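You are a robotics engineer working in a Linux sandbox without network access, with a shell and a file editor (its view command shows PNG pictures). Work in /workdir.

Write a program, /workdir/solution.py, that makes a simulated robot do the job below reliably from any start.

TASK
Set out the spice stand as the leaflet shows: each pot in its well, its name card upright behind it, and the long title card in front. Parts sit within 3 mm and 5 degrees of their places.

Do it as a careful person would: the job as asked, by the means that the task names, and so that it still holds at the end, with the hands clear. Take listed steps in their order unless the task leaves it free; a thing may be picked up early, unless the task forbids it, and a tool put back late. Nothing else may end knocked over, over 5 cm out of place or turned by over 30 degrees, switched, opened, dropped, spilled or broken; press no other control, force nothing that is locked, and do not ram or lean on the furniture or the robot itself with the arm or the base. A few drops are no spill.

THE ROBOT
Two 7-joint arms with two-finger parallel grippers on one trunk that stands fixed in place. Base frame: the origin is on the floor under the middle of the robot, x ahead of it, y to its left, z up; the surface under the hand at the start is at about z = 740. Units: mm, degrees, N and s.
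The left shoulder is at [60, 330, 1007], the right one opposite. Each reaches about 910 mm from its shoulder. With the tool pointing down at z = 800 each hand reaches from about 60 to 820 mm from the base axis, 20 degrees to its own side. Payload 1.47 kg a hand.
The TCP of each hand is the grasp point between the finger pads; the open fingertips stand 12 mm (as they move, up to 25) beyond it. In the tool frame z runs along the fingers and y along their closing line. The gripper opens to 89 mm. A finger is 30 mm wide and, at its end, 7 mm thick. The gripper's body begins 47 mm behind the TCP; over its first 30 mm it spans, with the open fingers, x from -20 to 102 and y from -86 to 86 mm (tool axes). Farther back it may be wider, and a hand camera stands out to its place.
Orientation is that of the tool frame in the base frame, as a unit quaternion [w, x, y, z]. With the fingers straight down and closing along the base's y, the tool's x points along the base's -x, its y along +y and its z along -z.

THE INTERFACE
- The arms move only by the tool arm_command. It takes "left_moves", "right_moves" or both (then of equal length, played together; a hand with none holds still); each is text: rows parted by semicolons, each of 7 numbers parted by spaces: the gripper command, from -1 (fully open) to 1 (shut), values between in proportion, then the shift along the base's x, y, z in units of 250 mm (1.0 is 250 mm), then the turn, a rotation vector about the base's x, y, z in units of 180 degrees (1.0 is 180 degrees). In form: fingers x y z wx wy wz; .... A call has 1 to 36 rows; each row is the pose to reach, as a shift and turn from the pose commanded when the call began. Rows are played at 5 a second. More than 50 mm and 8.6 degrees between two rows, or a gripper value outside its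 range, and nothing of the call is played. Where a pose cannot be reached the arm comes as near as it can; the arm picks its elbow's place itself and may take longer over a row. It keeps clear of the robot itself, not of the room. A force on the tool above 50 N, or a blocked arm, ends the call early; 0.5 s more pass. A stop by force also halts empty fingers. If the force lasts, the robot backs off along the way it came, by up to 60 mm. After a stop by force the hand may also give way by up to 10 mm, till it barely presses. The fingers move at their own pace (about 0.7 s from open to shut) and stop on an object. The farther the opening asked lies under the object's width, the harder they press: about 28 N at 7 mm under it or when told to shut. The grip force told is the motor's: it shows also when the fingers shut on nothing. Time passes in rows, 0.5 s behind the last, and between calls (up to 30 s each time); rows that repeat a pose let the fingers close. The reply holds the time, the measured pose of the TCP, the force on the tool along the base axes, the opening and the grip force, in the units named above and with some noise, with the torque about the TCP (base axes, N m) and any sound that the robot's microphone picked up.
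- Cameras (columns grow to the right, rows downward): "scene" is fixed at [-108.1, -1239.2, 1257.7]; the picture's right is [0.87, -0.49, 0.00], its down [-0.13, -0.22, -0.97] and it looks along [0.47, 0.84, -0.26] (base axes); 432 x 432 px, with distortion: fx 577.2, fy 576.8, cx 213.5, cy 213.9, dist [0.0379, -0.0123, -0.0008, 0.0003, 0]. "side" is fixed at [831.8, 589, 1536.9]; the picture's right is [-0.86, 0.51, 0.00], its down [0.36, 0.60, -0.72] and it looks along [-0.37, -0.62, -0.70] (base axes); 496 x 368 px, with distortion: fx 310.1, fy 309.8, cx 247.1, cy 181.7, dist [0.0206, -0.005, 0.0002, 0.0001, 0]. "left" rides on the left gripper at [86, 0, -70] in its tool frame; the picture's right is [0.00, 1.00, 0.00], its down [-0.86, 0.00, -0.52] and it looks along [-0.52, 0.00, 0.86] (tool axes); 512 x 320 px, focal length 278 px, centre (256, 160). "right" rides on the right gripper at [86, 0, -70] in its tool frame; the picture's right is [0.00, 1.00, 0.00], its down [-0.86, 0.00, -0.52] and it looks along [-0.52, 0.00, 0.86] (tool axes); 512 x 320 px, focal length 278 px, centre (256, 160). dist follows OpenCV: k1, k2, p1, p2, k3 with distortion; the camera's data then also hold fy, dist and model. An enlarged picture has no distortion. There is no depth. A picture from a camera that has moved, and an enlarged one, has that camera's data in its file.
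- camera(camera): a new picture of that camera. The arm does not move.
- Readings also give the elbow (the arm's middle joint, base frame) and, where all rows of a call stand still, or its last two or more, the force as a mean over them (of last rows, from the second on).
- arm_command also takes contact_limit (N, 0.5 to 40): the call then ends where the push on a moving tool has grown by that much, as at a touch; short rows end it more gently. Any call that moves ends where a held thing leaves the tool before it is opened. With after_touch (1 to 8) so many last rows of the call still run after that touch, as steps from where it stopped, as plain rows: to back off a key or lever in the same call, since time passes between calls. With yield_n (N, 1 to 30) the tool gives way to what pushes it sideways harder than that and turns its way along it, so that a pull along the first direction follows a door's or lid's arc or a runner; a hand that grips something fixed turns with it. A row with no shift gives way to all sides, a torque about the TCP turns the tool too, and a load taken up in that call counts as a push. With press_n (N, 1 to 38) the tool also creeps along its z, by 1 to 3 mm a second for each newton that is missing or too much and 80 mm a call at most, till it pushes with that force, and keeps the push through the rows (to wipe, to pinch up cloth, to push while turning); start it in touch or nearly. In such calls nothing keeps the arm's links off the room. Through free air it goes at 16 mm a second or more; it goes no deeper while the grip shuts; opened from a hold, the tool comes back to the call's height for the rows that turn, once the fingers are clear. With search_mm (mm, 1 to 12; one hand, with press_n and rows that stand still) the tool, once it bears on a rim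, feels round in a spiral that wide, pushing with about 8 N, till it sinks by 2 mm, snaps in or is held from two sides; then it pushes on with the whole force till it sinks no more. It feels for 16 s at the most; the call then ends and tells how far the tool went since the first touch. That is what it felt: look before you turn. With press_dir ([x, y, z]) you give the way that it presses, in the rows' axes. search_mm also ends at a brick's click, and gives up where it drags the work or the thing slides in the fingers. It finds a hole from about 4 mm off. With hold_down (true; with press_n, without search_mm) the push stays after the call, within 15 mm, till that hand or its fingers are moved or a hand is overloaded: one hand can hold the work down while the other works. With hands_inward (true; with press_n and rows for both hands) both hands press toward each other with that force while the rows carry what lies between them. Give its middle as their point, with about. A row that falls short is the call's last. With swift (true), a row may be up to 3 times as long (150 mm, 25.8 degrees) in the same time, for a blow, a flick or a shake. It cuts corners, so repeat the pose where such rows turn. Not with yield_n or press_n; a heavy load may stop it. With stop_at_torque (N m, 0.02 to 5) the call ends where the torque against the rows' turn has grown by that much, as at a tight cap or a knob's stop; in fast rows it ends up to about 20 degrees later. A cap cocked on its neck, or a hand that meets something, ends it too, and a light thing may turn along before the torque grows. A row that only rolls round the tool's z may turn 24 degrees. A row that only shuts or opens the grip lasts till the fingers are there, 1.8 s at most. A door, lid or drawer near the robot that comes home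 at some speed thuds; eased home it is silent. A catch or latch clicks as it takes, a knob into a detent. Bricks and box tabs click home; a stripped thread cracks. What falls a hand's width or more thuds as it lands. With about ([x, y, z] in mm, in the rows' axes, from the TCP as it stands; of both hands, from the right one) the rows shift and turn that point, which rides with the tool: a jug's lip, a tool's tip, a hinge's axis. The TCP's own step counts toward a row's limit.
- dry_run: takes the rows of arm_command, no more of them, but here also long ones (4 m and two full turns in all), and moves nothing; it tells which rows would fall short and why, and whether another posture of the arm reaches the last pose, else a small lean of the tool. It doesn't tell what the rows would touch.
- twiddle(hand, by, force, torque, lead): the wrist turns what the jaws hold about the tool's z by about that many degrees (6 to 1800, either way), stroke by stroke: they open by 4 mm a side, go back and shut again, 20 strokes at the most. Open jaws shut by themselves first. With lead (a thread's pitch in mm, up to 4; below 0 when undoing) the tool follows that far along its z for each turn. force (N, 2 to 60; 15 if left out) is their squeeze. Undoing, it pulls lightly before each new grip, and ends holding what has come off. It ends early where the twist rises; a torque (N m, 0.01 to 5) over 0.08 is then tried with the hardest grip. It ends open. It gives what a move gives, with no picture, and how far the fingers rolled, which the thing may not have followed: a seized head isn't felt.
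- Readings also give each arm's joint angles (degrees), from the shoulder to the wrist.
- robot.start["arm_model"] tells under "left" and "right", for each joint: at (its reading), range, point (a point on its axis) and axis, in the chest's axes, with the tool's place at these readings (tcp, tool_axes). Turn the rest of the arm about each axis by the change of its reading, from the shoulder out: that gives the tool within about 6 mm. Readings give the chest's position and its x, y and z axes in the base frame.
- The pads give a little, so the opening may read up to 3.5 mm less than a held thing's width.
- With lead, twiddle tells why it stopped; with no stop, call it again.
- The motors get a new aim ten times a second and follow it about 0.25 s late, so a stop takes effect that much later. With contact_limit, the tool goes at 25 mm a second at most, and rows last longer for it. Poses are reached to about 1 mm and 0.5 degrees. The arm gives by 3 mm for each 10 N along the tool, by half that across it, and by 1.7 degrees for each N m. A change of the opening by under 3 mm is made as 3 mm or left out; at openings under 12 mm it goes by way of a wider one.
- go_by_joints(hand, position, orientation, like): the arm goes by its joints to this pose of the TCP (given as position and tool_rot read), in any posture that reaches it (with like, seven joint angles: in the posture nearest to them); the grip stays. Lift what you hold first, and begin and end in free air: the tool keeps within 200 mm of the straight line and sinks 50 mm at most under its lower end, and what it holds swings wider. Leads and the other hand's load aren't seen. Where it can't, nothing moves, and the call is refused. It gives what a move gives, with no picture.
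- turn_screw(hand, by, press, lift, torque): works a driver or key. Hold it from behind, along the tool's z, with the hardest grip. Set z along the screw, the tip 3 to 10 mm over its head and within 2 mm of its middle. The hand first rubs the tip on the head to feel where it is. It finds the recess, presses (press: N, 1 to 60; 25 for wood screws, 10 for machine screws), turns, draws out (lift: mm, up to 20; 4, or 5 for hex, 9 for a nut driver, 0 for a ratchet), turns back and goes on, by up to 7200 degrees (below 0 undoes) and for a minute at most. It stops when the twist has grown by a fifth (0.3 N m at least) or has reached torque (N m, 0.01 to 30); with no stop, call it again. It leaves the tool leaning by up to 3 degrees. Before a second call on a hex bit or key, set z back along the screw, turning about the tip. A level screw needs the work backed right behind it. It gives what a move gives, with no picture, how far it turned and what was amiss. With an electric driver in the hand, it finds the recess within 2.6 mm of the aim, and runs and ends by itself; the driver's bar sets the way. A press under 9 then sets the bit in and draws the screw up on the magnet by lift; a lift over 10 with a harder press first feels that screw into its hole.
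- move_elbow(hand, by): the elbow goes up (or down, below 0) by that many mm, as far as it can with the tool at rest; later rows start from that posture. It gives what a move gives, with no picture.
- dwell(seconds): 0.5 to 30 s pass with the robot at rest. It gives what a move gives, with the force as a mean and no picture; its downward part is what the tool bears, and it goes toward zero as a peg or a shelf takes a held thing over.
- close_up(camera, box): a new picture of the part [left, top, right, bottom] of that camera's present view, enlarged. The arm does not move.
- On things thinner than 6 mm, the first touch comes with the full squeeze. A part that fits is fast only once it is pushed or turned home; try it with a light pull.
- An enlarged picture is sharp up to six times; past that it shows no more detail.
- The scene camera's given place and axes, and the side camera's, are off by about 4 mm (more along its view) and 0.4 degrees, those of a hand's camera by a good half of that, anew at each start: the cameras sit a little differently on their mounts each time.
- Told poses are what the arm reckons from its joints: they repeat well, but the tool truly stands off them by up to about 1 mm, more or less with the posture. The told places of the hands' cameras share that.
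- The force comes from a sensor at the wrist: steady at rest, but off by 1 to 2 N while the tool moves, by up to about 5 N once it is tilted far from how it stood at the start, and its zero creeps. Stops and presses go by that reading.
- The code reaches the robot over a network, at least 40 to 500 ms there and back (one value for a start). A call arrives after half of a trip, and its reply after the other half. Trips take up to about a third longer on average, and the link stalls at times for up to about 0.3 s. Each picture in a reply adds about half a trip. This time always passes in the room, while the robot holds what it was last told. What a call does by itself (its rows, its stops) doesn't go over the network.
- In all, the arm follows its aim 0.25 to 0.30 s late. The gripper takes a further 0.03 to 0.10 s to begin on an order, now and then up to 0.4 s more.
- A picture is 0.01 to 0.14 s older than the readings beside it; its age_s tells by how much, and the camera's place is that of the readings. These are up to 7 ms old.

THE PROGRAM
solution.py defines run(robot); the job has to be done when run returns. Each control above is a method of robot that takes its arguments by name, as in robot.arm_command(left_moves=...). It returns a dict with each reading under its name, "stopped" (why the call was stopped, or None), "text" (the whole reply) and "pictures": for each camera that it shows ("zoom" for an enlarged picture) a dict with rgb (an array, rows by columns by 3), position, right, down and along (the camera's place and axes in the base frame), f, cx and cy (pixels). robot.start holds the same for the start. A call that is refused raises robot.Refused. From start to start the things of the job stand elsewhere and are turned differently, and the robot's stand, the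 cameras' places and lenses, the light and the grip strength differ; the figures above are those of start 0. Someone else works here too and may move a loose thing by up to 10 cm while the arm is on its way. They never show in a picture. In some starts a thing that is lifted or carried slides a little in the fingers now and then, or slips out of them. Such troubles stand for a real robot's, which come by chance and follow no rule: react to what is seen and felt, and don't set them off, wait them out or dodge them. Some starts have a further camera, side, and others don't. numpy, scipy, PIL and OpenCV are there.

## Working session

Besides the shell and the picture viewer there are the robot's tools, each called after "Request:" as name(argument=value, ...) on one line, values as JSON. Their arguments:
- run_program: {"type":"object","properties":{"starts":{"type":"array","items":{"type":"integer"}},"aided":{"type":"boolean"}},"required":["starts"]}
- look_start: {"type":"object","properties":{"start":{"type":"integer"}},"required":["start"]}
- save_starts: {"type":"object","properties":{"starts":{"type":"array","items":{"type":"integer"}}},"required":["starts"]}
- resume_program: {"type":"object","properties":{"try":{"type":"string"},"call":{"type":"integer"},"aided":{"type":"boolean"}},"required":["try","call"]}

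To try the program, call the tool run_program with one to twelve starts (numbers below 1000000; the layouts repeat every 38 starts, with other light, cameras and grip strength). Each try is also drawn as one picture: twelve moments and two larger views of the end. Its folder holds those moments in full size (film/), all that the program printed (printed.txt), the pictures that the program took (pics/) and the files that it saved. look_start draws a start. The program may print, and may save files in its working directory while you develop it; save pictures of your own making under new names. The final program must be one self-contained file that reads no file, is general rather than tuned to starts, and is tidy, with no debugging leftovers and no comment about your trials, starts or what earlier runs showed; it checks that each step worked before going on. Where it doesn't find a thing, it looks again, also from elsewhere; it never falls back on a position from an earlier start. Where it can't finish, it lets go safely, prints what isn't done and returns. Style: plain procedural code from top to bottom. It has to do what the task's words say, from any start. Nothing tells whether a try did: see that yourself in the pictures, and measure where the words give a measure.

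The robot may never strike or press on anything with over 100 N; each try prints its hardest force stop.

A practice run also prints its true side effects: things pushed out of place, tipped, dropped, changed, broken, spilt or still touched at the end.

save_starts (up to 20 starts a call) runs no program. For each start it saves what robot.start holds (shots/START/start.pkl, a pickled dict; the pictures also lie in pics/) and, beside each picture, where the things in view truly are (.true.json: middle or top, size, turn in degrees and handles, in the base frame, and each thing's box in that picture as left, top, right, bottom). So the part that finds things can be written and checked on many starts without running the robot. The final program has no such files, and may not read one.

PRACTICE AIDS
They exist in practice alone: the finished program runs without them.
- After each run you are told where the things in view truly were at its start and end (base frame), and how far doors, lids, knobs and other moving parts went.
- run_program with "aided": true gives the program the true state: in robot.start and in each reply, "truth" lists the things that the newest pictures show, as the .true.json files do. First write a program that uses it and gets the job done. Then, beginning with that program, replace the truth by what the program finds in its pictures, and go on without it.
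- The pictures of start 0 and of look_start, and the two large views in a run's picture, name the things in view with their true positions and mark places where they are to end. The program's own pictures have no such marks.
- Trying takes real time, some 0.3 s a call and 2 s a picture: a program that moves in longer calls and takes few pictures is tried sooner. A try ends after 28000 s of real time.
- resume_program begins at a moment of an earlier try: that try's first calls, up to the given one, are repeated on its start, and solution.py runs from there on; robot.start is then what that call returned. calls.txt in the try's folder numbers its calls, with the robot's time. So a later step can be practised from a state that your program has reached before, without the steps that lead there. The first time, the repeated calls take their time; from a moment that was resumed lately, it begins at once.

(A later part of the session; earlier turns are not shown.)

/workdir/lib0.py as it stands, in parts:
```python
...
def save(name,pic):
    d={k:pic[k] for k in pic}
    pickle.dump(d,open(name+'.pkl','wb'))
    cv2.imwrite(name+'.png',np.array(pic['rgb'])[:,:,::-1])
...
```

View /workdir/v/a.png

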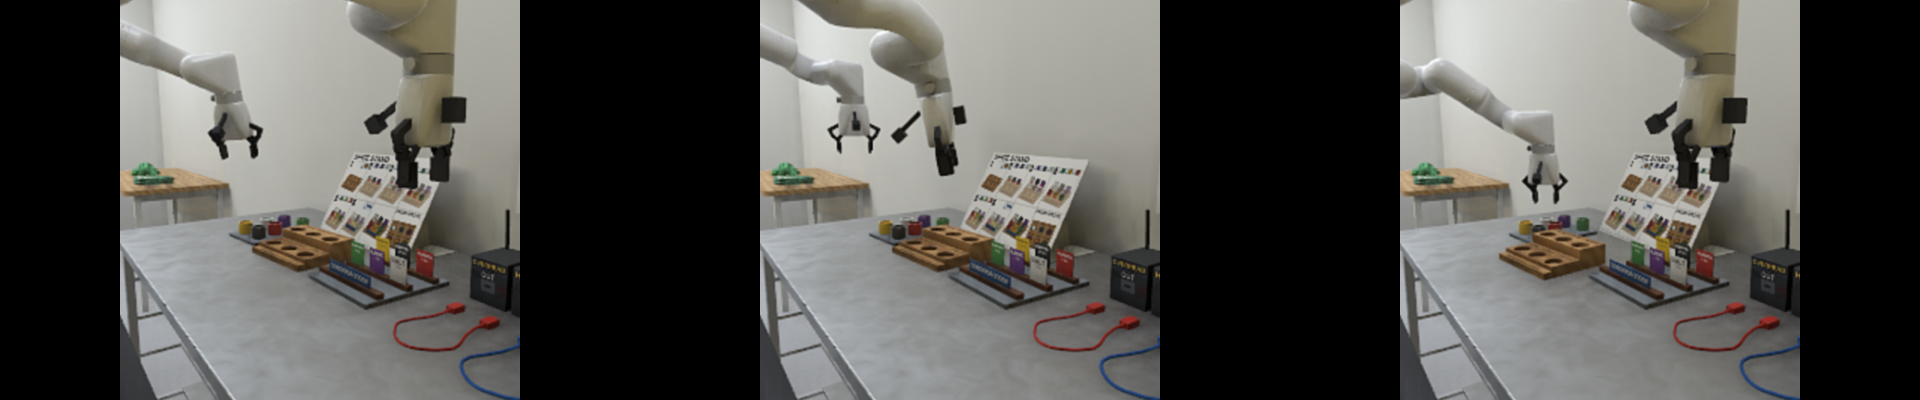

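```bash
cd /workdir && python3 - <<'E'
from PIL import Image
fs=[f'runs/081_start462/pics/{n}.png' for n in ('019_right','033_left','039_left')]
ims=[Image.open(f).convert('RGB') for f in fs]
W=sum(i.width for i in ims); o=Image.new('RGB',(W,ims[0].height)); x=0
for i in ims: o.paste(i,(x,0)); x+=i.width
o.save('v/a.png')
E
cmp solution.py runs/081_start462/solution.py && cmp solution.py runs/080_start448/solution.py && echo "same file in both batches"; grep -n "#" solution.py | head -20; sed -n 1,20p solution.py; tail -45 solution.py
```

```text
same file in both batches
15:# ------------------------------------------------------------------ the job
17:# The leaflet's rows, from left to right as seen from the stand's front.
27:# A thing's frame: origin under its middle, x to the right, y to the back, z up.
30:TIERS = ((-96, -74, 19), (-74, 11, 30), (11, 96, 56))  # front, back, height
32:WALLS = [(x, y, z) for _, y, z in WELLS[::3] for x in (-37, 37)]  # between the wells
35:DEPTH = 13.0  # of wells and slots
43:ROBOT = {}    # the robot and its last readings
44:AIM = {}      # the pose that each hand was last sent to
45:OPENING = {}  # the opening that each hand was last asked for
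46:MOUNT = {}    # how each hand's camera truly sits, from where it is said to
47:GLARE = {}    # how much brighter than usual each hand's camera shows things
48:POSE = {}     # where each thing was last seen
49:CARRIER = {}  # what a thing rides on: the stand, the rack or a hand
50:LOST = {}     # where each missing part was last
57:# ----------------------------------------------------------------- geometry
235:# ------------------------------------------------------------------- vision
237:FLAT = (9, 9, 0, 0, 0, 5)  # spreads for a thing that stands on the table
238:UPRIGHT = (9, 9, 0, 0, 0, 0)  # the same for a round one
239:TUMBLED = (12, 12, 12, 15, 15, 0)  # for a round one that may lie in any way
240:STREWN = (12, 12, 12, 15, 15, 15)  # the same for a card
"""Set out the spice stand as its leaflet shows.

The left hand sets the pots. The right hand sets the cards while the left
hand's camera watches them. Poses are 4 x 4 matrices in the base frame, in mm.
"""
import heapq
import itertools

import cv2
import numpy as np
from numpy.linalg import inv, norm
from scipy.optimize import least_squares, linear_sum_assignment, linprog
from scipy.spatial.transform import Rotation

# ------------------------------------------------------------------ the job

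# The leaflet's rows, from left to right as seen from the stand's front.
BACK_ROW = ("salt", "pepper", "sumac")
FRONT_ROW = ("paprika", "turmeric", "oregano")
COLOURS = {"salt": (180, 175, 170), "pepper": (62, 60, 58), "sumac": (105, 65, 115),

def finish():
    """Put the stand back and look it over, till there is nothing left to mend."""
    for _ in range(4):
        persist(push_stand_back)
        if not any([persist(set_part, name) for name in persist(inspect)]):
            return
    raise Trouble("the parts do not stay right")


def withdraw(hand):
    """Put down what a hand still holds, and take the hand out of the way."""
    for name in load(hand):
        put_down(hand, name)
    park(hand)


def set_or_put_off(name):
    """Set a part; if that keeps failing, leave it till the others are out of its way."""
    try:
        persist(set_part, name)
    except Trouble:
        print("The %s is put off till the end." % name)
        persist(withdraw, hand_for(name))


def run(robot):
    ROBOT.update(robot=robot, readings=robot.start)
    for hand in SHOULDER:
        AIM[hand], OPENING[hand], MOUNT[hand], GLARE[hand] = tool(hand), FULLY_OPEN, at(), 0.0
    try:
        persist(survey)
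        persist(draw_stand_near)
        for name in STEPS:
            set_or_put_off(name)
        finish()
        print("The spice stand is set out.")
    except Trouble as trouble:
        print("Not finished: %s." % trouble)
        print("Not in place:", ", ".join(name for name in STEPS if not seated(name)) or "nothing")
    for hand in ("right", "left"):
        try:
            withdraw(hand)
        except (Trouble, robot.Refused) as trouble:
            print("The %s hand is not clear: %s." % (hand, trouble))
```

View /workdir/v/a.png

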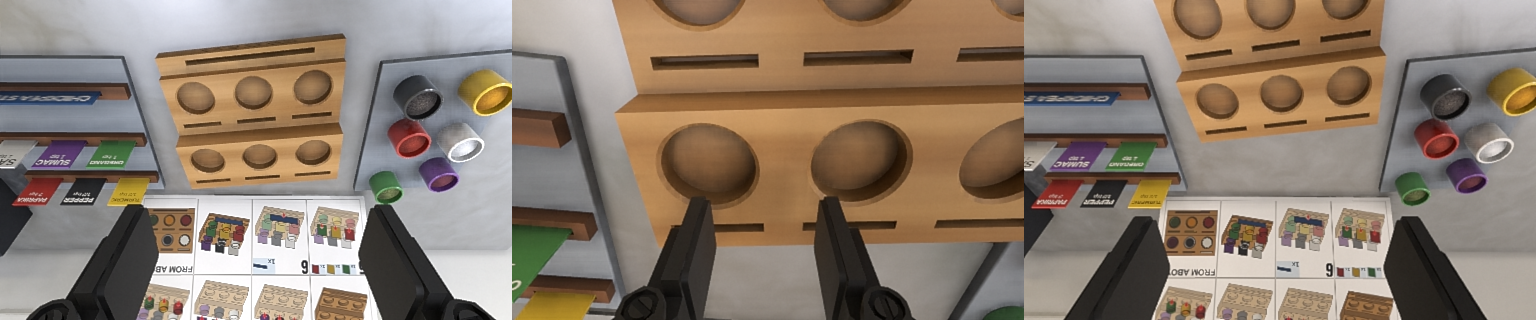

